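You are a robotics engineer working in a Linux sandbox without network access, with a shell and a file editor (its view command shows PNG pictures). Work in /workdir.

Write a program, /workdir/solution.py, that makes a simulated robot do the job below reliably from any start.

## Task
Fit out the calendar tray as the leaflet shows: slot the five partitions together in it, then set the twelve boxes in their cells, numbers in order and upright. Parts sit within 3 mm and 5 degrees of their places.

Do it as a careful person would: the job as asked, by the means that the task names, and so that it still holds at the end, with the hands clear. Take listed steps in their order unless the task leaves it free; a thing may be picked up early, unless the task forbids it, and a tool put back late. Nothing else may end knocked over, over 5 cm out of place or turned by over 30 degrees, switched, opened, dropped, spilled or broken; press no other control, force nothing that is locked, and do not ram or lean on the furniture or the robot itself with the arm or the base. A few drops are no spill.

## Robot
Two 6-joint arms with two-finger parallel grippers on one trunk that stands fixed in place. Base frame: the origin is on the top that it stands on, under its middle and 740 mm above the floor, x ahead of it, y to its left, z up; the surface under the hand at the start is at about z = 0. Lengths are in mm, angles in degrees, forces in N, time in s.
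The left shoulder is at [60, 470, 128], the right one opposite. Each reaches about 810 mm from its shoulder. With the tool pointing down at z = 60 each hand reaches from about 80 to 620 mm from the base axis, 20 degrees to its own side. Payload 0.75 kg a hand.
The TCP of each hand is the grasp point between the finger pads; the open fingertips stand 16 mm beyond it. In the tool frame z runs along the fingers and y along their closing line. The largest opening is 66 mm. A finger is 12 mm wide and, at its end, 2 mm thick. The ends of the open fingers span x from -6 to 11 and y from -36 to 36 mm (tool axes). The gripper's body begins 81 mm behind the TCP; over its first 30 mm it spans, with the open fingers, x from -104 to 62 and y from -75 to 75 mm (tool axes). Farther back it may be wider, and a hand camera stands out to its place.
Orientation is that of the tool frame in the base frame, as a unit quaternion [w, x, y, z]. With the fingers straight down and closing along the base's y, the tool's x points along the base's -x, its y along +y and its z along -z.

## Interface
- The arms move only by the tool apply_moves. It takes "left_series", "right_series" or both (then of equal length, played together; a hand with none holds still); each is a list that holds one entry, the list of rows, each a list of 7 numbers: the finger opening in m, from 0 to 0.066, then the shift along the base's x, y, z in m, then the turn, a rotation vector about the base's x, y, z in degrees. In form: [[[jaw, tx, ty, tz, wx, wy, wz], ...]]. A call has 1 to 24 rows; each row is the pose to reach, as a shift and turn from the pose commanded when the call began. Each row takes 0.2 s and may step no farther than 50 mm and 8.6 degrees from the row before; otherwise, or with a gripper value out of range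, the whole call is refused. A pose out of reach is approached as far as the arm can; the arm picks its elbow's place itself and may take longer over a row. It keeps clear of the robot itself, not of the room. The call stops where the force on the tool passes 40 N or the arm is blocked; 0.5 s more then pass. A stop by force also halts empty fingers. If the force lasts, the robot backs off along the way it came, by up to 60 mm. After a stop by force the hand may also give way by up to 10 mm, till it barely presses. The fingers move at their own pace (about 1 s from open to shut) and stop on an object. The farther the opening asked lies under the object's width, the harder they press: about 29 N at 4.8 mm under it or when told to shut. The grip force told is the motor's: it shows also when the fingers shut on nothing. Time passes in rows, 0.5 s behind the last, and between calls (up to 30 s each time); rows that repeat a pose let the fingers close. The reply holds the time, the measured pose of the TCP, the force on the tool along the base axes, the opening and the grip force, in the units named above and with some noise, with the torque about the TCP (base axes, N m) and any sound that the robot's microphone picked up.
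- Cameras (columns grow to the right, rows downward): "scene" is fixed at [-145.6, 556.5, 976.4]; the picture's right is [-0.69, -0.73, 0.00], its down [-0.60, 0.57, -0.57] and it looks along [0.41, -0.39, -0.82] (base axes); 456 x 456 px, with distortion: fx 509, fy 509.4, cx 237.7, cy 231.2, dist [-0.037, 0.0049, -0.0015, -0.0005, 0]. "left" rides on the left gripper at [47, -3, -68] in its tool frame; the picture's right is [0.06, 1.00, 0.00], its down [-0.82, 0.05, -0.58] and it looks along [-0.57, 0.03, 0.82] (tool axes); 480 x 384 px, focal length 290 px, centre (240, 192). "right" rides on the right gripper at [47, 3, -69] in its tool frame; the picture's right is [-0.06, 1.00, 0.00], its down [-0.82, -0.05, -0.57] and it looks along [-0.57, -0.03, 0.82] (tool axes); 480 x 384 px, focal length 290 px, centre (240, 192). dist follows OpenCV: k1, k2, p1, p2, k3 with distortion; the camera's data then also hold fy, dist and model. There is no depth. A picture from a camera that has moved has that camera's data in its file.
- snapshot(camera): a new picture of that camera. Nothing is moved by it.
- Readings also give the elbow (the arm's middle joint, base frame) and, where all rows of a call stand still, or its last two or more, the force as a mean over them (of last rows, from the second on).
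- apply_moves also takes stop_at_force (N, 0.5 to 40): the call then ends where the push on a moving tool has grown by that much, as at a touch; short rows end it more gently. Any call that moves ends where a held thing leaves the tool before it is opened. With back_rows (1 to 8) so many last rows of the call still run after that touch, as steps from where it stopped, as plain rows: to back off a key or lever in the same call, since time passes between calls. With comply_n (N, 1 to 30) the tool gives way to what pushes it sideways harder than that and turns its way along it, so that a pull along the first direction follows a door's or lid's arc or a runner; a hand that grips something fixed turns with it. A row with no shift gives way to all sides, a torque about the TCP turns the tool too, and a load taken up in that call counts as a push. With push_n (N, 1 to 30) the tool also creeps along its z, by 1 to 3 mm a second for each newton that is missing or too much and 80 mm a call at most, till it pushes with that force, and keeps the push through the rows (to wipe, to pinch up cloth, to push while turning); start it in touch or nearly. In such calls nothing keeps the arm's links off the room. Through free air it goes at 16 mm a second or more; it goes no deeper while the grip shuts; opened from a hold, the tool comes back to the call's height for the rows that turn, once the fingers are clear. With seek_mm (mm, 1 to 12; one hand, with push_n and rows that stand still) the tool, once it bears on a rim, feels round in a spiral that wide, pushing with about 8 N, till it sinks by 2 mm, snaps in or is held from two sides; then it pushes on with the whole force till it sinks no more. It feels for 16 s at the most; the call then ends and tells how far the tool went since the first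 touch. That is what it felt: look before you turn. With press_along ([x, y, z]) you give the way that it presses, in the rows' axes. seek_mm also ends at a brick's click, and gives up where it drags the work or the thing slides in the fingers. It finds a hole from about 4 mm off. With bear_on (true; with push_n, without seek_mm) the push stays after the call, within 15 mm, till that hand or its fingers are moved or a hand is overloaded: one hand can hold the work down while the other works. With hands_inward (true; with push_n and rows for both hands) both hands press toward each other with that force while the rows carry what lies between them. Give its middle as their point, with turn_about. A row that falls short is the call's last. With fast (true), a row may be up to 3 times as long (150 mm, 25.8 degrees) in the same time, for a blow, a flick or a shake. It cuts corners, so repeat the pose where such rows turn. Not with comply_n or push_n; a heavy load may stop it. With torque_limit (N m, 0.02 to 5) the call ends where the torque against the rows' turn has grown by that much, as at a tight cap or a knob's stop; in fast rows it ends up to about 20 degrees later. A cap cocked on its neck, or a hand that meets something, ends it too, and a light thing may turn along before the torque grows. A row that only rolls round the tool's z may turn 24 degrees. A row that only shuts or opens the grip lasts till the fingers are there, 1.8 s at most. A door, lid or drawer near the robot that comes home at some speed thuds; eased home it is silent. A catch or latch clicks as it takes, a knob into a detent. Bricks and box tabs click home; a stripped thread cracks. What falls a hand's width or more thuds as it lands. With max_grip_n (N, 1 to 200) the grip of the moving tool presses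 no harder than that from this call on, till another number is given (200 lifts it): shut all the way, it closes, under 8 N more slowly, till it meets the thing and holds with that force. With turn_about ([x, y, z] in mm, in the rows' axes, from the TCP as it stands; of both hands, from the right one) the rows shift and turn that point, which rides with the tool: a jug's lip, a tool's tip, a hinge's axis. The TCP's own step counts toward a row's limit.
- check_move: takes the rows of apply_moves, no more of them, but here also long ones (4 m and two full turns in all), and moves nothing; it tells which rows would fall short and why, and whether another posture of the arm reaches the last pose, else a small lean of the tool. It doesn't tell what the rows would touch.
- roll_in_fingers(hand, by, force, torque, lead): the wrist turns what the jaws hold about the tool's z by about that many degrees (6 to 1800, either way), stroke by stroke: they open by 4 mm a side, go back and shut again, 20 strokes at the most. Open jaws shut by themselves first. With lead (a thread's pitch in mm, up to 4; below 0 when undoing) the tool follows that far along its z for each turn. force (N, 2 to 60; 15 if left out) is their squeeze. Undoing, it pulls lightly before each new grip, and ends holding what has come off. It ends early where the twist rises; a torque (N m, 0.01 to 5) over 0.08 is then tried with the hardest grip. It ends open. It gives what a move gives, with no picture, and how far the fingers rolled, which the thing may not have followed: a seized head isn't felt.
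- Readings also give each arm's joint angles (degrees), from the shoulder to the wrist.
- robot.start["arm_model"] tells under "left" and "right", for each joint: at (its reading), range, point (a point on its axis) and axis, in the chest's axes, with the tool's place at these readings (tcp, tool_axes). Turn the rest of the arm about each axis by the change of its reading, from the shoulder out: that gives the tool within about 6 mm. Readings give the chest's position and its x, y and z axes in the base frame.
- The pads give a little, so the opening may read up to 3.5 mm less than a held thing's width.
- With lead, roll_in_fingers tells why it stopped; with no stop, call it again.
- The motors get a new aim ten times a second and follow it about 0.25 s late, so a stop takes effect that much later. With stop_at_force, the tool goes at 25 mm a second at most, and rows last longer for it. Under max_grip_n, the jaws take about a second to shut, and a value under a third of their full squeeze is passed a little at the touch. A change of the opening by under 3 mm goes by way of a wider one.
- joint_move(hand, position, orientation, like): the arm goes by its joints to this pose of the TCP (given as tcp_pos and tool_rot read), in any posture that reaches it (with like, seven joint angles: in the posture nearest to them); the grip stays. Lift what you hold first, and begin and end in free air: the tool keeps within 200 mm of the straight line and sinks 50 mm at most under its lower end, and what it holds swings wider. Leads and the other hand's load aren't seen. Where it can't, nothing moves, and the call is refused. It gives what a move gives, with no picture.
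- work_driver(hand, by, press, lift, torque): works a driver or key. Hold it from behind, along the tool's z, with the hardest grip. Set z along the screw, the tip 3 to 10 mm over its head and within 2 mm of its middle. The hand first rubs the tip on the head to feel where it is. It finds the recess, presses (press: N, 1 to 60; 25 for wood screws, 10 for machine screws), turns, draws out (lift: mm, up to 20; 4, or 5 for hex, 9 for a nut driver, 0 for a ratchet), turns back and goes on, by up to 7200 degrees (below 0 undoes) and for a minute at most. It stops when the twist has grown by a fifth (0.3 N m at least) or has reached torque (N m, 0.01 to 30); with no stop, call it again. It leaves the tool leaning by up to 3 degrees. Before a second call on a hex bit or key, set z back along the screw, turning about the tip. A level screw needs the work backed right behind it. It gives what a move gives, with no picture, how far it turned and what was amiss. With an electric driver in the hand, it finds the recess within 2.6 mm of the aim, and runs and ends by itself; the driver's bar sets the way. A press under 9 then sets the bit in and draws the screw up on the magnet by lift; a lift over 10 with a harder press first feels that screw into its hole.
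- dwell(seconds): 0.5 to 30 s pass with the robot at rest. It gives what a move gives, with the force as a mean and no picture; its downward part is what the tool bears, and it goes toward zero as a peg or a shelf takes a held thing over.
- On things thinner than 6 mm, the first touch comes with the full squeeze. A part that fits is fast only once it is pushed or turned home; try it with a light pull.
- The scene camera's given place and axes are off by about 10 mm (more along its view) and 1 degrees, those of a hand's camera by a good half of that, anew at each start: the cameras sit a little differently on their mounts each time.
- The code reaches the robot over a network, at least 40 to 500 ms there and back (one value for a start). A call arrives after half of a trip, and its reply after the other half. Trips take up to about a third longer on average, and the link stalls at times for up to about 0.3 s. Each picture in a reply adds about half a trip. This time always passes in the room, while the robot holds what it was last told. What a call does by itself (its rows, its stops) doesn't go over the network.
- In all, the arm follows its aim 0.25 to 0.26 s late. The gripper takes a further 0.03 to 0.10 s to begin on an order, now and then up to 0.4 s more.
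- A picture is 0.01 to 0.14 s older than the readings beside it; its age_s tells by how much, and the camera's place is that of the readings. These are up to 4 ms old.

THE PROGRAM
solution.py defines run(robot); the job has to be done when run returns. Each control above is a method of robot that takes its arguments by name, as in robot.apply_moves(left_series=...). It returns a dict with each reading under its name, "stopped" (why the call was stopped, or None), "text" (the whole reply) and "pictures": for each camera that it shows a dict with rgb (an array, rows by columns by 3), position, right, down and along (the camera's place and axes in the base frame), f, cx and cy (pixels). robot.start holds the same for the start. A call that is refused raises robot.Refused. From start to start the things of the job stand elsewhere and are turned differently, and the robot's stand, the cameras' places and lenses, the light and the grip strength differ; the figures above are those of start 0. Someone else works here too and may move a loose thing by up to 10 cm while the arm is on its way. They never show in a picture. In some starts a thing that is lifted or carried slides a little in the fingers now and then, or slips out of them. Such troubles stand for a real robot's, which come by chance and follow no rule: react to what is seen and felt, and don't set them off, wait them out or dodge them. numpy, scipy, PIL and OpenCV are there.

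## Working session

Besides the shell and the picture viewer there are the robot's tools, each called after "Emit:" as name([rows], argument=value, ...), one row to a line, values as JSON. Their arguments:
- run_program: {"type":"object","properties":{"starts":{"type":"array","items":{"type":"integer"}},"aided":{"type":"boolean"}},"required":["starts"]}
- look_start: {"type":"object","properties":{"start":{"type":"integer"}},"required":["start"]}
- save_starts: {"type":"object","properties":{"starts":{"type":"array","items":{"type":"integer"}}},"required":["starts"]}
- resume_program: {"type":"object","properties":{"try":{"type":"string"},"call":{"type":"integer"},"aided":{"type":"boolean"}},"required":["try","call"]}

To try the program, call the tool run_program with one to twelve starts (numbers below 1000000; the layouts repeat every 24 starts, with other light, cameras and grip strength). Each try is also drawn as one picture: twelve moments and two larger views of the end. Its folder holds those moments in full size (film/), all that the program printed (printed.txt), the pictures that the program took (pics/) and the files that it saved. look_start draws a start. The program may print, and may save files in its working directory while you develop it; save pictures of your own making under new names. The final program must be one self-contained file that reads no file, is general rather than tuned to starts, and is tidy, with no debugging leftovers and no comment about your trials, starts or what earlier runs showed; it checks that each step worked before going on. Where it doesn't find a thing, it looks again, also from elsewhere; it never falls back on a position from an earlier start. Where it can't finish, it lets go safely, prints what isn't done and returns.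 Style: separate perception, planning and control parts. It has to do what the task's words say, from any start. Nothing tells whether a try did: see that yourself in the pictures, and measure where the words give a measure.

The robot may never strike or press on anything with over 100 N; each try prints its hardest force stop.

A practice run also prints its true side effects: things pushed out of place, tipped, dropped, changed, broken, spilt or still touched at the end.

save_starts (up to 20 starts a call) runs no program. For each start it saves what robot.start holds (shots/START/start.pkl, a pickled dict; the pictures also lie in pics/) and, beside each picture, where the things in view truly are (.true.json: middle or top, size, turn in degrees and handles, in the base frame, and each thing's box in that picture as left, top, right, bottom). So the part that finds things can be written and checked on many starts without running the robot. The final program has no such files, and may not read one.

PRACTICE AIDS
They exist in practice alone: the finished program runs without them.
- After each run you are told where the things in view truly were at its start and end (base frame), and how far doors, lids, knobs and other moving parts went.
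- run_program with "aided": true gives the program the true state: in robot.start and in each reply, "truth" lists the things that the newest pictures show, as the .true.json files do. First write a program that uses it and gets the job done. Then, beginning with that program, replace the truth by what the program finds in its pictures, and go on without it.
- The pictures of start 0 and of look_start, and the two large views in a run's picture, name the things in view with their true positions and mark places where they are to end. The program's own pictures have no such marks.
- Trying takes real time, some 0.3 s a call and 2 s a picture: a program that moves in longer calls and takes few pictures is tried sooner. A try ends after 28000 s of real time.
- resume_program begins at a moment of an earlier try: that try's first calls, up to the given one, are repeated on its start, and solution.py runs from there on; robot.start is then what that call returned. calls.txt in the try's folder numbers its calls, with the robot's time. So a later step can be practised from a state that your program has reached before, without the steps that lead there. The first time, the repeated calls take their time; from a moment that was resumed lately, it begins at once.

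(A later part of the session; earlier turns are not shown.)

View /tmp/v.png

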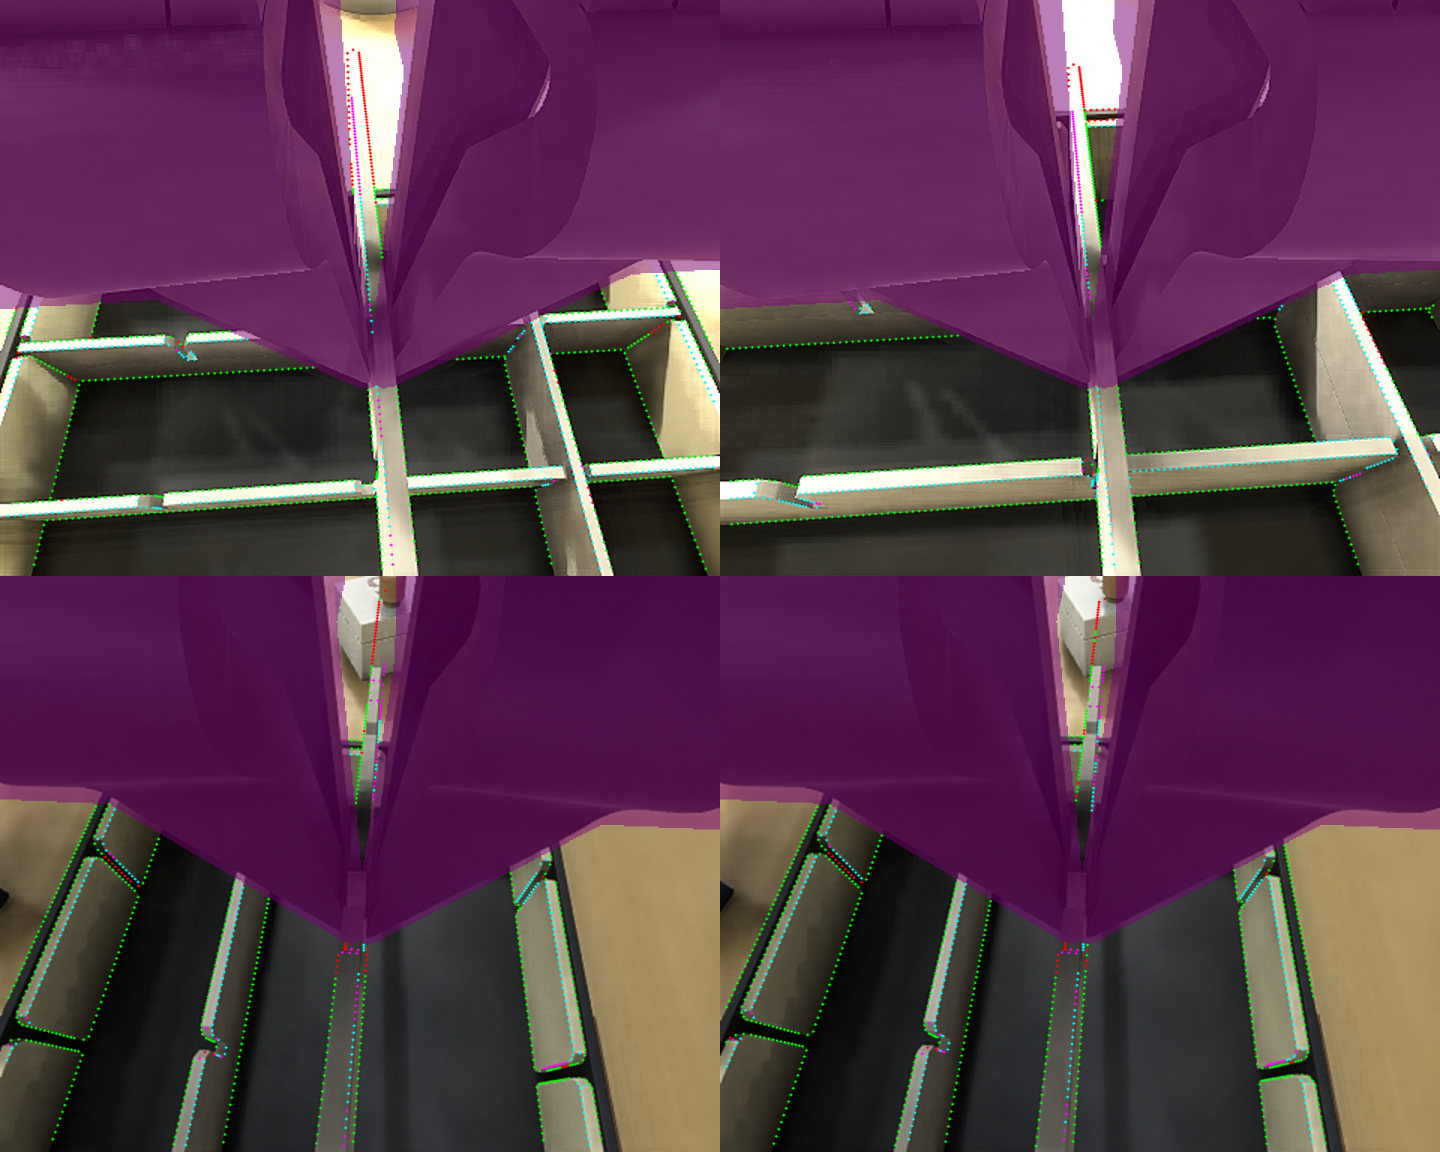

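```bash
cd /workdir && wc -l src/*.py && cat src/a_math.py src/b_models.py src/c_fit.py
```

```text
  106 src/a_math.py
  143 src/b_models.py
  343 src/c_fit.py
  227 src/d_find.py
   85 src/e_calibration.py
  159 src/e_world.py
   80 src/f_kinematics.py
  239 src/g_planning.py
  173 src/h_control.py
  337 src/i_job.py
 1892 total
import itertools
import math
from collections import Counter, namedtuple
from functools import cached_property

import cv2
import numpy as np
from scipy.spatial.transform import Rotation

# =====================================================================================
# Poses: 4 x 4 matrices, lengths in mm, angles in degrees
# =====================================================================================

RAD = math.pi / 180


def rotation(rotvec):
    return cv2.Rodrigues(np.asarray(rotvec, float) * RAD)[0]


def rotvec_of(matrix):
    return Rotation.from_matrix(matrix[:3, :3]).as_rotvec(degrees=True)


def pose(position=(0, 0, 0), turn=None):
    result = np.eye(4)
    result[:3, 3] = position
    if turn is not None:
        result[:3, :3] = turn
    return result


def flat_pose(x, y, z, yaw):
    return pose((x, y, z), rotation((0, 0, yaw)))


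def inverse(p):
    return pose(-p[:3, :3].T @ p[:3, 3], p[:3, :3].T)


def apply(p, points):
    return np.asarray(points, float) @ p[:3, :3].T + p[:3, 3]


def nudged(p, step):
    """The pose after a small step (shift, rotation vector) in its own axes."""
    return p @ pose(step[:3], rotation(step[3:]))


def shifted(p, shift):
    """The pose, or the poses, after a shift along the base's axes."""
    return pose(shift) @ p


def raised(p, height):
    return shifted(p, (0, 0, height))


def turned_about(point, rotvec):
    return pose(point, rotation(rotvec)) @ pose(-np.asarray(point, float))


def difference(a, b):
    """The shift and the turn, both in the base's axes, that lead from pose a to pose b."""
    return np.r_[b[:3, 3] - a[:3, 3], rotvec_of(b[:3, :3] @ a[:3, :3].T)]


def displaced(p, change):
    return pose(p[:3, 3] + change[:3], rotation(change[3:]) @ p[:3, :3])


def step_between(a, b):
    """The step in a's axes that leads from pose a to pose b."""
    relative = inverse(a) @ b
    return np.r_[relative[:3, 3], rotvec_of(relative)]


def step_transfer(relative):
    """Maps a step of one frame to the same motion seen in a frame placed at `relative` in it."""
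    turn, (x, y, z) = relative[:3, :3].T, relative[:3, 3]
    result = np.zeros((6, 6))
    result[:3, :3] = result[3:, 3:] = turn
    result[:3, 3:] = turn @ np.array([[0, z, -y], [-z, 0, x], [y, -x, 0]]) * RAD
    return result


def yaw_of(p):
    return math.degrees(math.atan2(p[1, 0], p[0, 0]))


def tilt_of(p):
    return math.degrees(math.acos(np.clip(p[2, 2], -1, 1)))


def wrapped(angle):
    return (angle + 180) % 360 - 180


def unit(vectors):
    vectors = np.asarray(vectors, float)
    return vectors / np.maximum(np.linalg.norm(vectors, axis=-1, keepdims=True), 1e-9)


def spread(*sigmas):
    """A covariance matrix from standard deviations."""
    return np.diag(np.square(np.array(sigmas, float)))


# =====================================================================================
# The kit as the leaflet shows it, and the hand, as sets of convex solids
# =====================================================================================

# Each material's log brightness, red against blue, and green against both.
MATERIALS = np.array([(5.03, 0.56, 0.09), (4.00, 0.05, -0.01), (5.05, 0.35, 0.08), (4.85, 0.22, 0.01),
                      (4.40, 0.98, -0.43), (4.35, -0.02, 0.36), (4.50, -0.50, -0.06), (5.30, 0.13, 0.02),
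                      (4.80, 0.30, 0.00)], np.float32)
SHADE = np.array([-0.9, 0.25, 0.05])  # What an upright face gains where only the table lights it.
WOOD, BLACK, CREAM, GREY, RED, GREEN, BLUE, WHITE, UNKNOWN = range(len(MATERIALS))

# The tray's frame lies on the table under its middle: x along the rows, y toward the first row.
FLOOR, NEST = 10.0, 18.5
CARD, CARD_HEIGHT = 3.0, 32.0
RIM = FLOOR + CARD_HEIGHT + 1.6
INSIDE = np.array([213.0, 150.0])
SLOT, LEAD_IN = 3.9, (1.9, 3.0)
LONG_GROOVES, SHORT_GROOVES = (23.5, -23.5), (-59.0, 0.0, 59.0)
COLUMNS = ((-83.5, 44), (-29.5, 54), (29.5, 54), (83.5, 44))
ROWS = ((50, 48), (0, 42), (-50, 48))
BOX_COLOURS = (RED, GREEN, BLUE, WHITE, WHITE, RED, GREEN, BLUE, GREEN, WHITE, RED, BLUE)
BOX_BEVEL, BOX_HEIGHT, KNOB_TOP, KNOB_RADIUS, KNOB_AT = 1.9, 35.0, 51.0, 7.0, 9.0
RACK_FLOOR, RACK_PITCH = 5.0, 36.0

FINGERTIP = np.array([3.6, 0.0, 16.0])
WIDEST = 66.0

Solid = namedtuple("Solid", "corners edges normals offsets material")


class Kind:
    def __init__(self, name, size, colour, shape):
        self.name, self.size, self.colour, self.shape = name, np.array(size), colour, shape


class Seat:
    """A kind of part's place, in the tray's frame."""

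    def __init__(self, kind, placed):
        self.kind, self.pose = kind, placed


def loft(lower, upper, material):
    """The convex solid between two parallel rings of corners."""
    rings = np.array([lower, upper], float)
    following = np.roll(rings, -1, axis=1)
    edges = np.concatenate([np.stack([rings, following], 2).reshape(-1, 2, 3), rings.transpose(1, 0, 2)])
    sides = following[0] - rings[0]
    cap = np.cross(sides[0], sides[1])
    normals = unit(np.vstack([np.cross(sides, rings[1] - rings[0]), cap, cap]))
    anchors = np.vstack([rings[0], rings[:, 0]])
    normals *= np.sign(np.sum(normals * (anchors - rings.mean((0, 1))), 1))[:, None]
    return Solid(rings.reshape(-1, 3), edges, normals, np.sum(normals * anchors, 1), material)


def prism(outline, extent, axes, material):
    """A convex outline in the first two of `axes`, drawn out along the third."""
    rings = np.zeros((2, len(outline), 3))
    rings[:, :, axes[:2]] = outline
    rings[:, :, axes[2]] = np.reshape(extent, (2, 1))
    return loft(*rings, material)


def rectangle(xs, ys, z):
    return [(xs[0], ys[0], z), (xs[1], ys[0], z), (xs[1], ys[1], z), (xs[0], ys[1], z)]


def block(xs, ys, zs, material):
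    return loft(rectangle(xs, ys, zs[0]), rectangle(xs, ys, zs[1]), material)


def teeth(length, slots, root, tip):
    """Outlines of the pieces between slots that open, with a lead-in, at the height `tip`."""
    ends = [-length / 2, *(slot + side * SLOT / 2 for slot in sorted(slots) for side in (-1, 1)), length / 2]
    knee = tip - math.copysign(LEAD_IN[1], tip - root)
    for i in range(0, len(ends), 2):
        a, b = ends[i:i + 2]
        left = [(a + LEAD_IN[0], tip), (a, knee)] if i else [(a, tip)]
        right = [(b, knee), (b - LEAD_IN[0], tip)] if i + 2 < len(ends) else [(b, tip)]
        yield [(a, root), (b, root), *right, *left]


def tray_shape():
    (a, b), top = INSIDE / 2, FLOOR + CARD_HEIGHT
    (liner_a, liner_b), (wall_a, wall_b), (nest_a, nest_b) = (INSIDE / 2 + k * CARD for k in (1, 2, 6))
    solids = [block((-liner_a, liner_a), (-liner_b, liner_b), (0, FLOOR), BLACK)]
    for k in (-1, 1):
        solids += [block((-wall_a, wall_a), (k * liner_b, k * wall_b), (0, RIM), BLACK),
                   block((k * liner_a, k * wall_a), (-liner_b, liner_b), (0, RIM), BLACK),
                   block((-nest_a, nest_a), (k * wall_b, k * nest_b), (0, NEST), UNKNOWN),
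                   block((k * wall_a, k * nest_a), (-wall_b, wall_b), (0, NEST), UNKNOWN)]
        solids += [prism(tooth, (k * b, k * liner_b), [0, 2, 1], CREAM)
                   for tooth in teeth(2 * liner_a, SHORT_GROOVES, FLOOR, top)]
        solids += [prism(tooth, (k * a, k * liner_a), [1, 2, 0], CREAM)
                   for tooth in teeth(2 * b, LONG_GROOVES, FLOOR, top)]
    return solids


def partition_kind(name, span, slots, slots_up):
    """A partition's frame lies under the middle of its lower edge, x along it."""
    length, faces = span + 2 * CARD - 1, (-CARD / 2, CARD / 2)
    spine, tip = (0, CARD_HEIGHT) if slots_up else (CARD_HEIGHT, 0)
    shape = [block((-length / 2, length / 2), faces, (spine, CARD_HEIGHT / 2), GREY)]
    shape += [prism(tooth, faces, [0, 2, 1], GREY) for tooth in teeth(length, slots, CARD_HEIGHT / 2, tip)]
    return Kind(name, (length, CARD, CARD_HEIGHT), GREY, shape)


def box_kind(index):
    """A box's frame lies under its middle, y toward the top of its number, where the knob is."""
    width, depth, colour = COLUMNS[index % 4][1], ROWS[index // 4][1], BOX_COLOURS[index]
    angles = np.arange(16) * math.pi / 8
    knob = np.c_[np.cos(angles), np.sin(angles)] * KNOB_RADIUS + (0, KNOB_AT)
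    shape = [block((-width / 2, width / 2), (-depth / 2, depth / 2), (BOX_BEVEL, BOX_HEIGHT), colour),
             prism(knob, (BOX_HEIGHT + 4, KNOB_TOP), [0, 1, 2], WOOD)]
    return Kind(f"box {index + 1}", (width, depth, BOX_HEIGHT), colour, shape)


def finger_shape(opening):
    """The two fingers in the tool's frame."""
    return [loft(rectangle((-1.4, 8.6), side * (opening / 2 + np.array([0, 1.8])), FINGERTIP[2]),
                 rectangle((-24.7, 21.8), side * (opening / 2 + np.array([6.35, 30.45])), -50), BLACK)
            for side in (-1, 1)]


def finger_mounts(opening):
    """What carries the fingers, as far as the hand's own camera sees it."""
    return [block((-25, 22), (side * (opening / 2 + 4), side * 80), (-52, -38.5), UNKNOWN) for side in (-1, 1)]


GRIPPER_BODY = [block((-104, 62), (-75, 75), (-150, -81), UNKNOWN), block((-45, 45), (-45, 45), (-240, -150), UNKNOWN)]
TRAY = tray_shape()
LEAFLET = [block((-210, 210), (0, 2), (0, 297), WHITE)]
LONG = partition_kind("long partition", INSIDE[0], SHORT_GROOVES, slots_up=True)
SHORT = partition_kind("short partition", INSIDE[1], LONG_GROOVES, slots_up=False)
BOXES = [box_kind(index) for index in range(12)]
KINDS = (LONG, SHORT, *BOXES)

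# What goes where in the tray's frame, in the leaflet's order.
SEATS = ([Seat(LONG, flat_pose(0, y, FLOOR, 0)) for y in LONG_GROOVES]
         + [Seat(SHORT, flat_pose(x, 0, FLOOR, 90)) for x in SHORT_GROOVES]
         + [Seat(kind, flat_pose(COLUMNS[i % 4][0], ROWS[i // 4][0], FLOOR, 0)) for i, kind in enumerate(BOXES)])

# =====================================================================================
# Perception: fitting solid models to the edges in pictures
# =====================================================================================

def colour_features(rgb):
    """Log brightness, red against blue, and green against both: differences ignore the light."""
    r, g, b = np.moveaxis(np.log(np.asarray(rgb, np.float32) + 12), -1, 0)
    return np.stack([(r + g + b) / 3, r - b, g - (r + b) / 2], axis=-1)


class Frame:
    """A pose that a fit may adjust; with a shape, a body that shows in pictures."""

    def __init__(self, placed, shape=None):
        self.pose = placed
        self.shape = shape


class View:
    """A picture, the frame that carries its camera, and the pixels that the robot covers."""

    def __init__(self, picture, carrier, mount, tint=0):
        self.picture, self.carrier, self.mount, self.tint = picture, carrier, mount, tint
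        self.rgb = np.ascontiguousarray(picture["rgb"])
        self.focal, self.centre = picture["f"], np.array([picture["cx"], picture["cy"]]) - 0.5
        self.smooth = cv2.GaussianBlur(self.rgb.astype(np.float32), (0, 0), 0.6)
        self.covered = np.zeros(self.rgb.shape[:2], np.uint8)

    @property
    def camera(self):
        return self.carrier.pose @ self.mount

    @cached_property
    def materials(self):
        """The likeliest material at each pixel."""
        features, misfits = colour_features(self.smooth) - self.tint, []
        for material in MATERIALS[:UNKNOWN]:
            vividness = np.abs(material - MATERIALS[GREY])[1:].max()
            tolerance = np.float32([0.35, 0.07 + 0.22 * vividness, 0.025 + 0.13 * vividness])
            misfits.append(np.square(features - material) @ tolerance ** -2 + 2 * np.log(tolerance).sum())
        return np.argmin(misfits, axis=0)

    def project(self, points):
        """Pixels and depths of points of the base frame."""
        local = apply(inverse(self.camera), points)
        depth = local[..., 2]
        return self.centre + self.focal * local[..., :2] / np.maximum(depth, 1)[..., None], depth

    def rays(self, pixels):
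        """Directions through pixels, scaled to unit depth."""
        flat = (np.asarray(pixels, float) - self.centre) / self.focal
        return np.concatenate([flat, np.ones_like(flat[..., :1])], -1) @ self.camera[:3, :3].T

    def at_height(self, pixels, height):
        origin, rays = self.camera[:3, 3], self.rays(pixels)
        return origin + rays * ((height - origin[2]) / np.minimum(rays[..., 2:], -1e-3))

    def shows(self, pixels, border=2):
        height, width = self.covered.shape
        u, v = np.moveaxis(np.rint(np.clip(pixels, -1, 9999)).astype(int), -1, 0)
        inside = (u >= border) & (u < width - border) & (v >= border) & (v < height - border)
        return inside & (self.covered[v.clip(0, height - 1), u.clip(0, width - 1)] == 0)

    def cover(self, placed, shape, margin):
        """Leaves out the pixels of these solids, and `margin` more around them."""
        for solid in shape:
            pixels, depth = self.project(apply(placed, solid.corners))
            if depth.max() > 1:
                hull = cv2.convexHull(np.rint(pixels.clip(-2e4, 2e4)).astype(np.int32))
                cv2.fillConvexPoly(self.covered, hull, 1)
                cv2.polylines(self.covered, [hull], True, 1, 2 * margin)

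    def cover_fingers(self, opening):
        self.covered[:] = 0
        self.cover(self.carrier.pose, finger_shape(opening) + finger_mounts(opening), 4)

    def colours(self, pixels):
        """Interpolated colours at an array (rows, columns, 2) of pixels."""
        return cv2.remap(self.smooth, np.asarray(pixels, np.float32), None, cv2.INTER_LINEAR,
                         borderMode=cv2.BORDER_REPLICATE)


Hits = namedtuple("Hits", "depth material normal body")


def cast_rays(view, pixels, bodies):
    """What the model holds at each pixel; the table where no body is."""
    origin, rays = view.camera[:3, 3], view.rays(pixels)
    hits = Hits(np.full(len(rays), 1e6), np.full(len(rays), WOOD),
                np.tile([0.0, 0.0, 1.0], (len(rays), 1)), np.full(len(rays), -1))
    for index, body in enumerate(bodies):
        start, turn = apply(inverse(body.pose), origin), body.pose[:3, :3]
        local = rays @ turn
        for solid in body.shape:
            corners, depth = view.project(apply(body.pose, solid.corners))
            if depth.max() < 1:
                continue
            near = np.arange(len(rays))
            if depth.min() > 1:
                (left, top), (right, bottom) = corners.min(0), corners.max(0)
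                near = np.flatnonzero((pixels[:, 0] >= left) & (pixels[:, 0] <= right)
                                      & (pixels[:, 1] >= top) & (pixels[:, 1] <= bottom))
            if not len(near):
                continue
            slope = local[near] @ solid.normals.T
            slope[np.abs(slope) < 1e-9] = 1e-9
            crossing = (solid.offsets - solid.normals @ start) / slope
            entries = np.where(slope < 0, crossing, -np.inf)
            entry, leave = entries.max(1), np.where(slope > 0, crossing, np.inf).min(1)
            struck = (entry > 0) & (entry < leave) & (entry < hits.depth[near])
            near = near[struck]
            hits.depth[near], hits.material[near], hits.body[near] = entry[struck], solid.material, index
            hits.normal[near] = solid.normals[entries[struck].argmax(1)] @ turn.T
    return hits


class EdgeSamples:
    """Points on the visible edges of a body in one view, with the picture's edges near each."""

    CANDIDATES = 4

    def __init__(self, view, body, scene, reach, spacing):
        self.view, self.body = view, body
        self._place_points(spacing)
        self._keep_visible(scene)
        self.found = np.zeros((len(self.points), self.CANDIDATES))
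        self.quality = np.zeros_like(self.found)
        if len(self.points):
            self._search(reach)

    def _place_points(self, spacing):
        edges = np.concatenate([solid.edges for solid in self.body.shape])
        depth = self.view.project(apply(self.body.pose, edges))[1]
        lengths = np.linalg.norm(edges[:, 1] - edges[:, 0], axis=1)
        counts = (lengths * self.view.focal / np.maximum(depth.mean(1), 60) / spacing).astype(int)
        self.edge = np.repeat(np.arange(len(edges)), counts)
        self.along = np.concatenate([(np.arange(count) + 0.5) / max(count, 1) for count in counts])
        direction = edges[self.edge, 1] - edges[self.edge, 0]
        self.points = edges[self.edge, 0] + direction * self.along[:, None]
        self.pixels, self.depth = self.view.project(apply(self.body.pose, self.points))
        tangent = self.view.project(apply(self.body.pose, self.points + unit(direction)))[0] - self.pixels
        self.normal = unit(tangent)[:, ::-1] * (1, -1)
        stretch = np.linalg.norm(tangent, axis=1)
        self.weight = np.minimum(1, stretch * self.depth / self.view.focal)
        from_end = np.minimum(self.along, 1 - self.along) * lengths[self.edge] * stretch
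        self._keep((self.depth > 20) & (from_end > 1.5) & self.view.shows(self.pixels, 4))

    def _keep(self, chosen):
        for name in ("edge", "along", "points", "pixels", "depth", "normal", "weight"):
            setattr(self, name, getattr(self, name)[chosen])

    def _keep_visible(self, scene):
        count, offsets = len(self.points), np.array([-0.05, 0.05, -2.0, 2.0])
        probes = self.pixels + offsets[:, None, None] * self.normal
        hits = cast_rays(self.view, probes.reshape(-1, 2), scene)
        depth, material, owner = (a.reshape(4, count) for a in (hits.depth, hits.material, hits.body))
        normal = hits.normal.reshape(4, count, 3)
        own = (owner[:2] == scene.index(self.body)) & (np.abs(depth[:2] - self.depth) < 1.0)
        visible = own.any(0) & (depth[:2].min(0) > self.depth - 1.0)
        crease = material[0] == material[1]
        folded = np.sum(normal[0] * normal[1], -1) < 0.8
        clean = (material[0] == material[2]) & (material[1] == material[3])
        clean &= ~crease | (np.sum(normal[:2] * normal[2:], -1).min(0) > 0.8)
        useful = ~crease | (folded & (material[0] != BLACK) & (material[0] != WOOD))
        chosen = visible & clean & useful & (material[:2] != UNKNOWN).all(0)
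        self._keep(chosen)
        self.sides, self.upright = material[:2, chosen].T, np.abs(normal[:2, chosen, 2].T) < 0.5
        self.crease = crease[chosen]
        self.weight = self.weight * np.where(self.crease, 0.5, 1.0)

    def _misfit(self, step, expected):
        """How unlike the expected one a colour step is; wood may lie in a shadow."""
        tolerance = np.array([0.4, 0.13, 0.08]) + np.array([0.15, 0.3, 0.3]) * np.abs(expected)
        misfit = ((step - expected) / tolerance) ** 2
        shaded = ((self.sides == WOOD) @ (1, -1))[:, None] * (step - expected)[..., 0] > 0
        return np.where(shaded, np.minimum(misfit[..., 0], 5), misfit[..., 0]) + misfit[..., 1:].sum(-1)

    def _search(self, reach):
        """Finds the colour steps across each edge and rates them by the materials expected."""
        offsets = np.arange(-reach - 2, reach + 3.0)
        line = self.pixels[:, None] + offsets[None, :, None] * self.normal[:, None]
        aside = self.normal[:, None, ::-1] * (1, -1)
        profile = sum(self.view.colours(line + k * aside) for k in (-1, 0, 1)) / 3
        features = colour_features(profile)
        step = features[:, 4:] - features[:, :-4]
        slope = np.linalg.norm(profile[:, 2:] - profile[:, :-2], axis=2)
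        before, peak, after = slope[:, :-2], slope[:, 1:-1], slope[:, 2:]
        lit = MATERIALS[self.sides[:, 1]] - MATERIALS[self.sides[:, 0]]
        dim = lit + np.outer(self.upright @ (-1, 1), SHADE)
        fitting = np.minimum(self._misfit(step, lit[:, None]), self._misfit(step, dim[:, None]) + 2)
        shadow = np.sum((step / np.array([0.6, 0.13, 0.08])) ** 2, -1)
        odds = np.clip(np.minimum(shadow, 9) - fitting + 1, -30, 30) / 2
        contrast = peak / (profile[:, 2:-2].mean(2) + 25)
        quality = np.clip((contrast - 0.03) / 0.12, 0, 1) / (1 + np.exp(-odds))
        quality *= (peak >= before) & (peak > after) & self.view.shows(line[:, 2:-2])
        place = offsets[2:-2] + 0.5 * (before - after) / np.minimum(before - 2 * peak + after, -1e-6)
        best = np.argsort(-quality, axis=1)[:, :self.CANDIDATES]
        self.quality = np.take_along_axis(quality, best, 1)
        self.found = np.where(self.quality > 0, np.take_along_axis(place, best, 1), 0)

    def gradients(self):
        """How far each point moves across its edge, in pixels per mm of the base frame."""
        view = self.view
        inward = -np.sum(self.normal * (self.pixels - view.centre), 1) / view.focal
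        return np.c_[self.normal, inward] * (view.focal / self.depth)[:, None] @ view.camera[:3, :3].T

    def jacobian(self, frame):
        gradient = self.gradients() @ frame.pose[:3, :3]
        local = apply(inverse(frame.pose) @ self.body.pose, self.points)
        return np.c_[gradient, np.cross(local, gradient) * RAD]

    def matched(self, within=1.0):
        """For each point, whether a fitting edge lies where the model has it."""
        return np.any((np.abs(self.found) < within) & (self.quality > 0.2), axis=1)


Prior = namedtuple("Prior", "frame expected covariance parent", defaults=[None])


class Fit:
    """Adjusts the frames that have priors till the chosen bodies' edges lie on the pictures'.

    `sights` lists (view, body, scene): the scene holds all bodies that may hide or back an edge.
    """

    PIXEL_NOISE = 0.9
    CLUTTER = 0.12

    def __init__(self, sights, priors):
        self.sights, self.priors = sights, priors
        self.frames = list(dict.fromkeys(prior.frame for prior in priors))
        self.samples, self.covariance = [], None

    def _slot(self, frame):
        start = 6 * self.frames.index(frame)
        return slice(start, start + 6)

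    def _prior_system(self):
        size = 6 * len(self.frames)
        stiffness, pull = np.zeros((size, size)), np.zeros(size)
        for frame, expected, covariance, parent in self.priors:
            relative = frame.pose if parent is None else inverse(parent.pose) @ frame.pose
            jacobian = np.zeros((6, size))
            jacobian[:, self._slot(frame)] = np.eye(6)
            if parent in self.frames:
                jacobian[:, self._slot(parent)] = -step_transfer(relative)
            weighted = jacobian.T @ np.linalg.inv(covariance)
            stiffness += weighted @ jacobian
            pull -= weighted @ step_between(expected, relative)
        return stiffness, pull

    def _measure(self, reach, spacing):
        self.samples = [EdgeSamples(*sight, reach, spacing) for sight in self.sights]
        blocks = []
        for samples in self.samples:
            block = np.zeros((len(samples.points), 6 * len(self.frames)))
            for frame, sign in ((samples.body, 1), (samples.view.carrier, -1)):
                if frame in self.frames:
                    block[:, self._slot(frame)] += sign * samples.jacobian(frame)
            blocks.append(block)
        self._jacobian = np.concatenate(blocks)
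        self._found, self._quality, self._weight = (
            np.concatenate([getattr(samples, name) for samples in self.samples])
            for name in ("found", "quality", "weight"))
        self._stiffness, self._pull = self._prior_system()

    def _support(self, step, blur):
        misses = self._found - (self._jacobian @ step)[:, None]
        return self._quality * np.exp(-0.5 * (misses / blur) ** 2)

    def _descend(self, step, blurs):
        for blur in blurs:
            support = self._support(step, blur)
            share = support / (support.sum(1, keepdims=True) + self.CLUTTER)
            share *= self._weight[:, None] / max(blur, self.PIXEL_NOISE) ** 2
            system = self._stiffness + self._jacobian.T @ (self._jacobian * share.sum(1)[:, None])
            step = np.linalg.solve(system, self._pull + self._jacobian.T @ (share * self._found).sum(1))
        self.covariance = np.linalg.inv(system)
        return step

    def _merit(self, step):
        evidence = self._weight @ np.log1p(self._support(step, 1.0).max(1) / self.CLUTTER)
        return 0.5 * evidence - 0.5 * step @ self._stiffness @ step + self._pull @ step

    def _best_guesses(self, reach, blur, count=2500, kept=10):
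        """The steps drawn from the priors under which most edges find a partner."""
        covariance = np.linalg.inv(self._stiffness)
        draws = np.random.default_rng(0).standard_normal((count, len(covariance)))
        draws[0] = 0
        steps = covariance @ self._pull + draws @ np.linalg.cholesky(covariance).T
        rows = np.arange(len(self._found))[::max(1, len(self._found) // 400)]
        grid = np.arange(-reach - 8, reach + 9.0)
        table = (self._quality[rows, :, None]
                 * np.exp(-0.5 * ((self._found[rows, :, None] - grid) / blur) ** 2)).max(1)
        moved = np.rint(steps @ self._jacobian[rows].T - grid[0]).astype(int).clip(0, len(grid) - 1)
        scores = table[np.arange(len(rows)), moved] @ self._weight[rows]
        return steps[np.argsort(-scores)[:kept]]

    def _move(self, step):
        for frame in self.frames:
            frame.pose = nudged(frame.pose, step[self._slot(frame)])

    def run(self, reach):
        """`reach`: how many pixels the model may be off at the start."""
        rest = np.zeros(6 * len(self.frames))
        while reach > 4:
            self._measure(int(reach), 7)
            blur = max(1.5, reach / 8)
            blurs = np.geomspace(blur, 1, 7)
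            guesses = [rest, *self._best_guesses(int(reach), blur)]
            self._move(max((self._descend(guess, blurs) for guess in guesses), key=self._merit))
            reach /= 3.5
        for blurs in ((1.5, 1.2, 1, 0.8, 0.8), (0.8, 0.6, 0.6, 0.6)):
            self._measure(4, 4)
            step = self._descend(rest, blurs)
            self._move(step)
        first = 0
        for samples in self.samples:
            last = first + len(samples.points)
            samples.found = samples.found - (self._jacobian[first:last] @ step)[:, None]
            first = last
        return self

    def agreement(self, body, view=None):
        """The share of a body's outline that the pictures confirm, and that outline's size."""
        chosen = [s for s in self.samples if s.body is body and view in (None, s.view)]
        total = sum(s.weight @ ~s.crease for s in chosen)
        return sum(s.weight @ (s.matched() & ~s.crease) for s in chosen) / max(total, 1), total

    def confirms(self, body, view, share):
        """Whether the view bears out this share of the body's outline, as far as it shows any."""
        agreement, outline = self.agreement(body, view)
        return agreement > share or outline < 15

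    def spread_of(self, frame, parent=None):
        """The covariance of a frame's pose, relative to another one if that is given."""
        jacobian = np.zeros((6, len(self.covariance)))
        jacobian[:, self._slot(frame)] = np.eye(6)
        if parent in self.frames:
            jacobian[:, self._slot(parent)] = -step_transfer(inverse(parent.pose) @ frame.pose)
        return jacobian @ self.covariance @ jacobian.T
```

```bash
cd /workdir && cat src/d_find.py src/e_calibration.py
```

```text
# =====================================================================================
# Perception: finding the fingers, the tray and the parts
# =====================================================================================

MAP_CORNER, MAP_STEP, MAP_SIZE = np.array([-40.0, -720.0]), 2.0, (380, 720)
LOOKS_LIKE = {GREY: (GREY, WHITE), WHITE: (GREY, WHITE), RED: (RED,), GREEN: (GREEN,), BLUE: (BLUE,)}


class Part(Frame):
    """A partition or a box."""

    def __init__(self, kind, placed):
        super().__init__(placed, kind.shape)
        self.kind, self.seat = kind, None
        self.merit = self.agreement = 0.0

    @property
    def is_box(self):
        return self.kind.colour != GREY

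    @property
    def middle(self):
        return apply(self.pose, (0, 0, self.kind.size[2] / 2))


def locate_camera(views, nominal):
    """Where a camera sits in the tool's frame, from the open fingers' outline in its views."""
    blend = dict(views[0].picture, rgb=np.mean([view.rgb for view in views], 0).astype(np.uint8))
    fingers, results = Frame(np.eye(4), finger_shape(WIDEST)), []
    for ahead in range(-18, 19, 6):
        camera = Frame(nudged(nominal, (0, 0, ahead, 0, 0, 0)))
        sights = [(View(blend, camera, np.eye(4)), fingers, [fingers])]
        Fit(sights, [Prior(camera, camera.pose, spread(3.5, 3.5, 3, 0.3, 0.3, 0.3))]).run(45)
        fit = Fit(sights, [Prior(camera, nominal, spread(3.5, 3.5, 7, 0.3, 0.3, 0.3))]).run(4)
        results.append((fit.agreement(fingers)[0], camera.pose))
    return max(results, key=lambda result: result[0])[1]


def table_tint(views):
    """A camera's brightness and colour cast, from the wood in the part of its pictures under it."""
    features = np.concatenate([colour_features(cv2.blur(view.rgb, (3, 3))[:160:4, ::4]).reshape(-1, 3)
                               for view in views])
    woody = np.abs(features[:, 1] - np.percentile(features[:, 1], 65)) < 0.1
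    return np.median(features[woody], axis=0) - MATERIALS[WOOD]


def from_above(view, values, height):
    """A picture's values laid out on the map of the table at a height; zero where it doesn't show."""
    lens = np.array([[view.focal, 0, view.centre[0]], [0, view.focal, view.centre[1]], [0, 0, 1]])
    plane = np.array([[MAP_STEP, 0, MAP_CORNER[0]], [0, MAP_STEP, MAP_CORNER[1]], [0, 0, height], [0, 0, 1]])
    laid = cv2.warpPerspective(np.float32(values * (view.covered == 0)), lens @ inverse(view.camera)[:3] @ plane,
                               MAP_SIZE, flags=cv2.INTER_LINEAR | cv2.WARP_INVERSE_MAP)
    near = np.zeros_like(laid)
    under = np.rint((view.camera[:2, 3] - MAP_CORNER) / MAP_STEP).astype(int)
    cv2.circle(near, under.tolist(), int(1.5 * view.camera[2, 3] / MAP_STEP), 1, -1)
    return laid * near


def footprints(view, colour, heights, closing=1):
    """The map's places over which a colour shows at all these heights."""
    shown = np.isin(view.materials, LOOKS_LIKE[colour])
    disc = cv2.getStructuringElement(cv2.MORPH_ELLIPSE, (closing, closing))
    layers = [cv2.morphologyEx(from_above(view, shown, height), cv2.MORPH_CLOSE, disc) for height in heights]
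    return np.uint8(np.min(layers, axis=0) > (0.3 if colour == GREY else 0.7))


def spot_tray(view):
    """The dark rectangle in a view that is most like the tray: its rating and pose."""
    evidence = np.select([view.materials == BLACK, view.materials == WOOD, view.materials == CREAM], [1, -1, 0], 0.2)
    laid = cv2.resize(from_above(view, evidence, RIM), None, fx=0.5, fy=0.5, interpolation=cv2.INTER_AREA)
    cells = np.moveaxis(np.mgrid[-44:45, -44:45][::-1], 0, -1) * 2 * MAP_STEP
    results = []
    for yaw in range(-180, 0, 6):
        beyond = np.max(np.abs(cells @ rotation((0, 0, yaw))[:2, :2]) - INSIDE / 2 - CARD, axis=-1)
        inside, around = beyond < 0, (beyond > 10) & (beyond < 35)
        pattern = np.float32(inside / inside.sum() - around / around.sum())
        _, rating, _, place = cv2.minMaxLoc(cv2.filter2D(laid, -1, pattern, borderType=cv2.BORDER_CONSTANT))
        results.append((rating, flat_pose(*(MAP_CORNER + (2 * np.array(place) + 0.5) * MAP_STEP), 0, yaw)))
    return max(results, key=lambda result: result[0])


def spot_boxes(view):
    """For each patch of a box's colour and size, the parts that it may be."""
    for colour, closing in itertools.product((RED, GREEN, BLUE, WHITE), (9, 3)):
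        patches = footprints(view, colour, (BOX_HEIGHT - 1, BOX_HEIGHT / 2), closing)
        patches = cv2.morphologyEx(patches, cv2.MORPH_OPEN, np.ones((3, 3)))
        for outline in cv2.findContours(patches, cv2.RETR_EXTERNAL, cv2.CHAIN_APPROX_SIMPLE)[0]:
            centre, sides, yaw = cv2.minAreaRect(outline)
            if 26 < MAP_STEP * min(sides) and MAP_STEP * max(sides) < 72:
                x, y = MAP_CORNER + MAP_STEP * np.array(centre)
                yield [Part(kind, flat_pose(x, y, 0, yaw + turn))
                       for kind in BOXES if kind.colour == colour for turn in (0, 90)]


def spot_partitions(view):
    """For each thin grey line, the partitions that it may be: either kind, from either end."""
    lines = footprints(view, GREY, RACK_FLOOR + np.array([14, 22, 30]))
    lines *= 1 - cv2.dilate(cv2.morphologyEx(lines, cv2.MORPH_OPEN, np.ones((9, 9))), np.ones((5, 5)))
    found = cv2.HoughLinesP(lines, 1, RAD, 40, minLineLength=100 / MAP_STEP, maxLineGap=14 / MAP_STEP)
    points = MAP_CORNER + MAP_STEP * np.argwhere(lines)[:, ::-1]
    ends = MAP_CORNER + MAP_STEP * np.reshape([] if found is None else found, (-1, 2, 2))
    for a, b in sorted(ends, key=lambda pair: -np.linalg.norm(pair[1] - pair[0])):
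        direction = unit(b - a)
        along, across = ((points - (a + b) / 2) @ np.c_[direction, direction[::-1] * (1, -1)]).T
        on_line = (np.abs(across) < 7) & (np.abs(along) < 170)
        if on_line.sum() > 40:
            own, points = points[on_line], points[~on_line]
            centre, direction = own.mean(0), np.linalg.eigh(np.cov(own.T))[1][:, 1]
            first, last = np.percentile((own - centre) @ direction, (0.5, 99.5))
            yaw = math.degrees(math.atan2(direction[1], direction[0]))
            yield [Part(kind, flat_pose(*(centre + direction * middle), RACK_FLOOR, yaw)) for kind in (LONG, SHORT)
                   for middle in (first + kind.size[0] / 2, last - kind.size[0] / 2)]


def seen_materials(view, part, scene):
    """The picture's materials where the model shows the part's body, and its knob; and mm^2 a sample."""
    corners, depth = view.project(apply(part.pose, np.concatenate([solid.corners for solid in part.shape])))
    low, high = corners.min(0).clip(0, 1000).astype(int), corners.max(0).clip(0, 1000).astype(int)
    step = max(1, round(math.sqrt(np.prod(high - low) / 4000)))
    pixels = np.mgrid[low[0]:high[0] + 1:step, low[1]:high[1] + 1:step].reshape(2, -1).T
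    pixels = pixels[view.shows(pixels)]
    hits, seen = cast_rays(view, pixels, scene), view.materials[pixels[:, 1], pixels[:, 0]]
    own = hits.body == scene.index(part)
    return (seen[own & (hits.material != WOOD)], seen[own & (hits.material == WOOD)],
            (step * depth.mean() / view.focal) ** 2)


def rate_part(view, part, scene, fit):
    """The merit is the area that the part explains, as far as its outline and its knob are confirmed."""
    body, knob, sample = seen_materials(view, part, scene)
    part.agreement, outline = fit.agreement(part, view)
    area = sample * (np.isin(body, LOOKS_LIKE[part.kind.colour]).sum() - np.sum(body == WOOD))
    knobbed = np.isin(knob, (WOOD, CREAM)).sum() / max(len(knob), 1) if part.is_box else 1
    part.merit = area * part.agreement ** 2 * min(1, knobbed / 0.9) ** 2 if outline > 15 else 0


def fit_part(view, part, others, leeway):
    """Fits a standing part that may be `leeway` mm off, and rates the result."""
    scene = [part, *others]
    along, yaw = (leeway, leeway) if part.is_box else (1.5 * leeway, leeway / 3)
    reach = 2.5 * leeway * view.focal / max(view.project(part.middle)[1], 60)
    fit = Fit([(view, part, scene)], [Prior(part, part.pose, spread(along, leeway, 2, 0.5, 0.5, yaw))])
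    rate_part(view, part, scene, fit.run(min(max(reach, 4), 40)))
    return part


def lookalikes(part):
    """The parts of this one's colour, in the ways that they could stand in its place."""
    if part.is_box:
        return [Part(kind, part.pose @ flat_pose(0, 0, 0, turn))
                for kind in BOXES if kind.colour == part.kind.colour for turn in (0, 90)]
    return [Part(kind, part.pose @ pose((along, 0, 0))) for kind in (LONG, SHORT) for along in (0, -15, 15, -30, 30)]


def identify(view, options, others):
    """The part that explains the picture best, among the options and those near the best of them."""
    rated = []
    for _ in range(2):
        fitted = [fit_part(view, part, others, leeway=4) for part in options]
        turned = [Part(part.kind, part.pose @ flat_pose(0, 0, 0, 180))
                  for part in fitted if part.is_box and part.agreement > 0.4]
        rated += fitted + [fit_part(view, part, others, leeway=0.5) for part in turned]
        best = max(rated, key=lambda part: part.merit)
        if not 0.4 < best.agreement < 0.93:
            break
        options = lookalikes(best)
    return best


def shown_share(view, part):
    """The share of a part's extent that lies in the picture and beside the fingers."""
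    grid = np.mgrid[-0.5:0.5:5j, -0.5:0.5:3j, 0:1:2j].reshape(3, -1).T * part.kind.size
    pixels, depth = view.project(apply(part.pose, grid))
    return np.mean(view.shows(pixels) & (depth > 20))


def overlap(a, b):
    """Whether two standing parts would be in each other's place."""
    outlines = [(part.pose[:2, 3].tolist(), (part.kind.size[:2] + (-8, -8 if part.is_box else 8)).tolist(),
                 yaw_of(part.pose)) for part in (a, b)]
    return cv2.rotatedRectangleIntersection(*outlines)[0] != cv2.INTERSECT_NONE


def foot_heights(part, target):
    """How high the corners of a part's foot stand over its place."""
    foot = rectangle(*np.outer(part.kind.size[:2], (-0.5, 0.5)), 0)
    return apply(inverse(target) @ part.pose, foot)[:, 2]


def has_entered(part, target):
    """Whether a part's whole foot is past the edges on which it could catch."""
    return (foot_heights(part, target).max() < CARD_HEIGHT - (5 if part.is_box else 3)
            and np.linalg.norm(step_between(target, part.pose)[:2]) < 4)


def sits_at(part, target):
    miss = step_between(target, part.pose)
    return (np.linalg.norm(miss[:2]) < 2.8 and abs(miss[5]) < 4
            and foot_heights(part, target).max() < (5 if part.is_box else 4) and miss[2] < 3)


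def credible(part):
    return part.agreement > 0.55 and part.merit > (600 if part.is_box else 200)


def clearness(view, options):
    """Rates how wholly and from how near a view shows what may be any of these parts."""
    distance = np.linalg.norm(options[0].middle - view.camera[:3, 3])
    return min(shown_share(view, part) for part in options) - distance / 1500


def over_tray(point, tray):
    return np.all(np.abs(apply(inverse(tray.pose), point)[:2]) < INSIDE / 2 + 6 * CARD)


def find_parts(views, known, tray):
    """The parts that the views show standing on the table besides the known ones, each from its best view."""
    sightings = [(view, options) for view in views for options in (*spot_boxes(view), *spot_partitions(view))]
    found = []
    for view, options in sorted(sightings, key=lambda sighting: -clearness(*sighting)):
        if not over_tray(options[-1].middle, tray) and not any(overlap(options[-1], other) for other in known + found):
            part = identify(view, options, [tray, *known, *found])
            if credible(part) and not any(overlap(part, other) for other in known + found):
                found.append(part)
    return found


# =====================================================================================
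# Perception: where the hands truly are
# =====================================================================================

class Calibration:
    """A Kalman filter over each arm's errors and the tray's pose, fed by pictures of the tray.

    An arm's errors: its base's pose, its joints' offsets, the sag of shoulder and elbow,
    the tool's pose on the wrist, and what is left at the posture of its latest picture.
    """

    ARM_SPREAD = np.array([2, 2, 2, 0.3, 0.3, 0.3, 1.3, 1.3, 1.6, 2.6, 1.6, 2.6, 1, 0.3,
                           0.7, 0.7, 0.7, 0.3, 0.3, 0.3, 0.5, 0.5, 0.5, 0.2, 0.2, 0.1])
    TRAY_SPREAD = np.array([15, 15, 0.3, 0.05, 0.05, 4])

    def __init__(self, kinematics):
        self.kinematics, count = kinematics, len(self.ARM_SPREAD)
        self.slots = {side: np.arange(count) + i * count for i, side in enumerate(kinematics)}
        self.covariance = spread(*self.ARM_SPREAD, *self.ARM_SPREAD, *self.TRAY_SPREAD)
        self.errors = np.zeros(2 * count)
        self.tray = Frame(pose((0, 0, -100)), TRAY)
        for side in kinematics:
            position = self._jacobian(side, np.array([45, 10, 80, 0, 90, 45.0]), relative=False)[:3]
            gain = self.covariance @ position.T
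            self.covariance -= gain @ np.linalg.solve(position @ gain + spread(4, 4, 4), gain.T)

    def _joint_errors(self, side, joints, errors):
        upper = np.sin(RAD * (joints[..., 1:2] + self.kinematics[side].crank))
        fore = np.sin(RAD * (joints[..., 1:2] + joints[..., 2:3]))
        return errors[6:12] + errors[12] * 0.75 * (upper + fore) * np.eye(6)[1] + errors[13] * fore * np.eye(6)[2]

    def _mountings(self, side, errors):
        shoulder = pose(self.kinematics[side].shoulder)
        return nudged(shoulder, errors[:6]) @ inverse(shoulder), nudged(np.eye(4), errors[14:20] + errors[20:])

    def hand(self, side, joints, errors=None):
        """The tool's true pose at these readings of the joints."""
        errors = self.errors[self.slots[side]] if errors is None else errors
        base, tool = self._mountings(side, errors)
        return base @ self.kinematics[side].forward(joints + self._joint_errors(side, joints, errors)) @ tool

    def joints(self, side, hands):
        """The readings at which the tool truly has this pose, or these poses."""
        errors = self.errors[self.slots[side]]
        base, tool = self._mountings(side, errors)
        true = self.kinematics[side].solve(inverse(base) @ hands @ inverse(tool))
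        return true - self._joint_errors(side, true - errors[6:12], errors)

    def _jacobian(self, side, joints, relative=True):
        """How the errors move the hand, or move it against the tray."""
        errors, here = self.errors[self.slots[side]], self.hand(side, joints)
        jacobian = np.zeros((6, len(self.covariance)))
        for slot, change in zip(self.slots[side], 0.01 * np.eye(len(errors))):
            jacobian[:, slot] = step_between(here, self.hand(side, joints, errors + change)) / 0.01
        if relative:
            jacobian[:, -6:] = -step_transfer(inverse(self.tray.pose) @ here)
        return jacobian

    def expect(self, view):
        """Puts a view where the filter has it and gives the prior for fitting it to the tray."""
        local = self.slots[view.side][20:]
        self.errors[local] = self.covariance[local] = self.covariance[:, local] = 0
        self.covariance[local, local] = self.ARM_SPREAD[20:] ** 2
        view.carrier.pose = self.hand(view.side, view.joints)
        jacobian = self._jacobian(view.side, view.joints)
        return Prior(view.carrier, view.carrier.pose, jacobian @ self.covariance @ jacobian.T)

    def learn(self, view, fit):
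        """Takes up what a fit has found about the hand's pose against the tray."""
        before, seen = self.covariance, inverse(self.tray.pose) @ view.carrier.pose
        jacobian = self._jacobian(view.side, view.joints)
        expected = jacobian @ before @ jacobian.T
        gain = before @ jacobian.T @ np.linalg.inv(expected)
        for _ in range(3):
            step = gain @ step_between(self.hand(view.side, view.joints), self.tray.pose @ seen)
            self.errors += step[:-6]
            self.tray.pose = nudged(self.tray.pose, step[-6:])
        self.covariance = before - gain @ (expected - fit.spread_of(view.carrier)) @ gain.T

    def anchor(self):
        """Takes the tray's pose as exact from now on, so that all else is known against it."""
        shared = self.covariance[:, -6:]
        self.covariance = self.covariance - shared @ np.linalg.solve(shared[-6:], shared.T)
```

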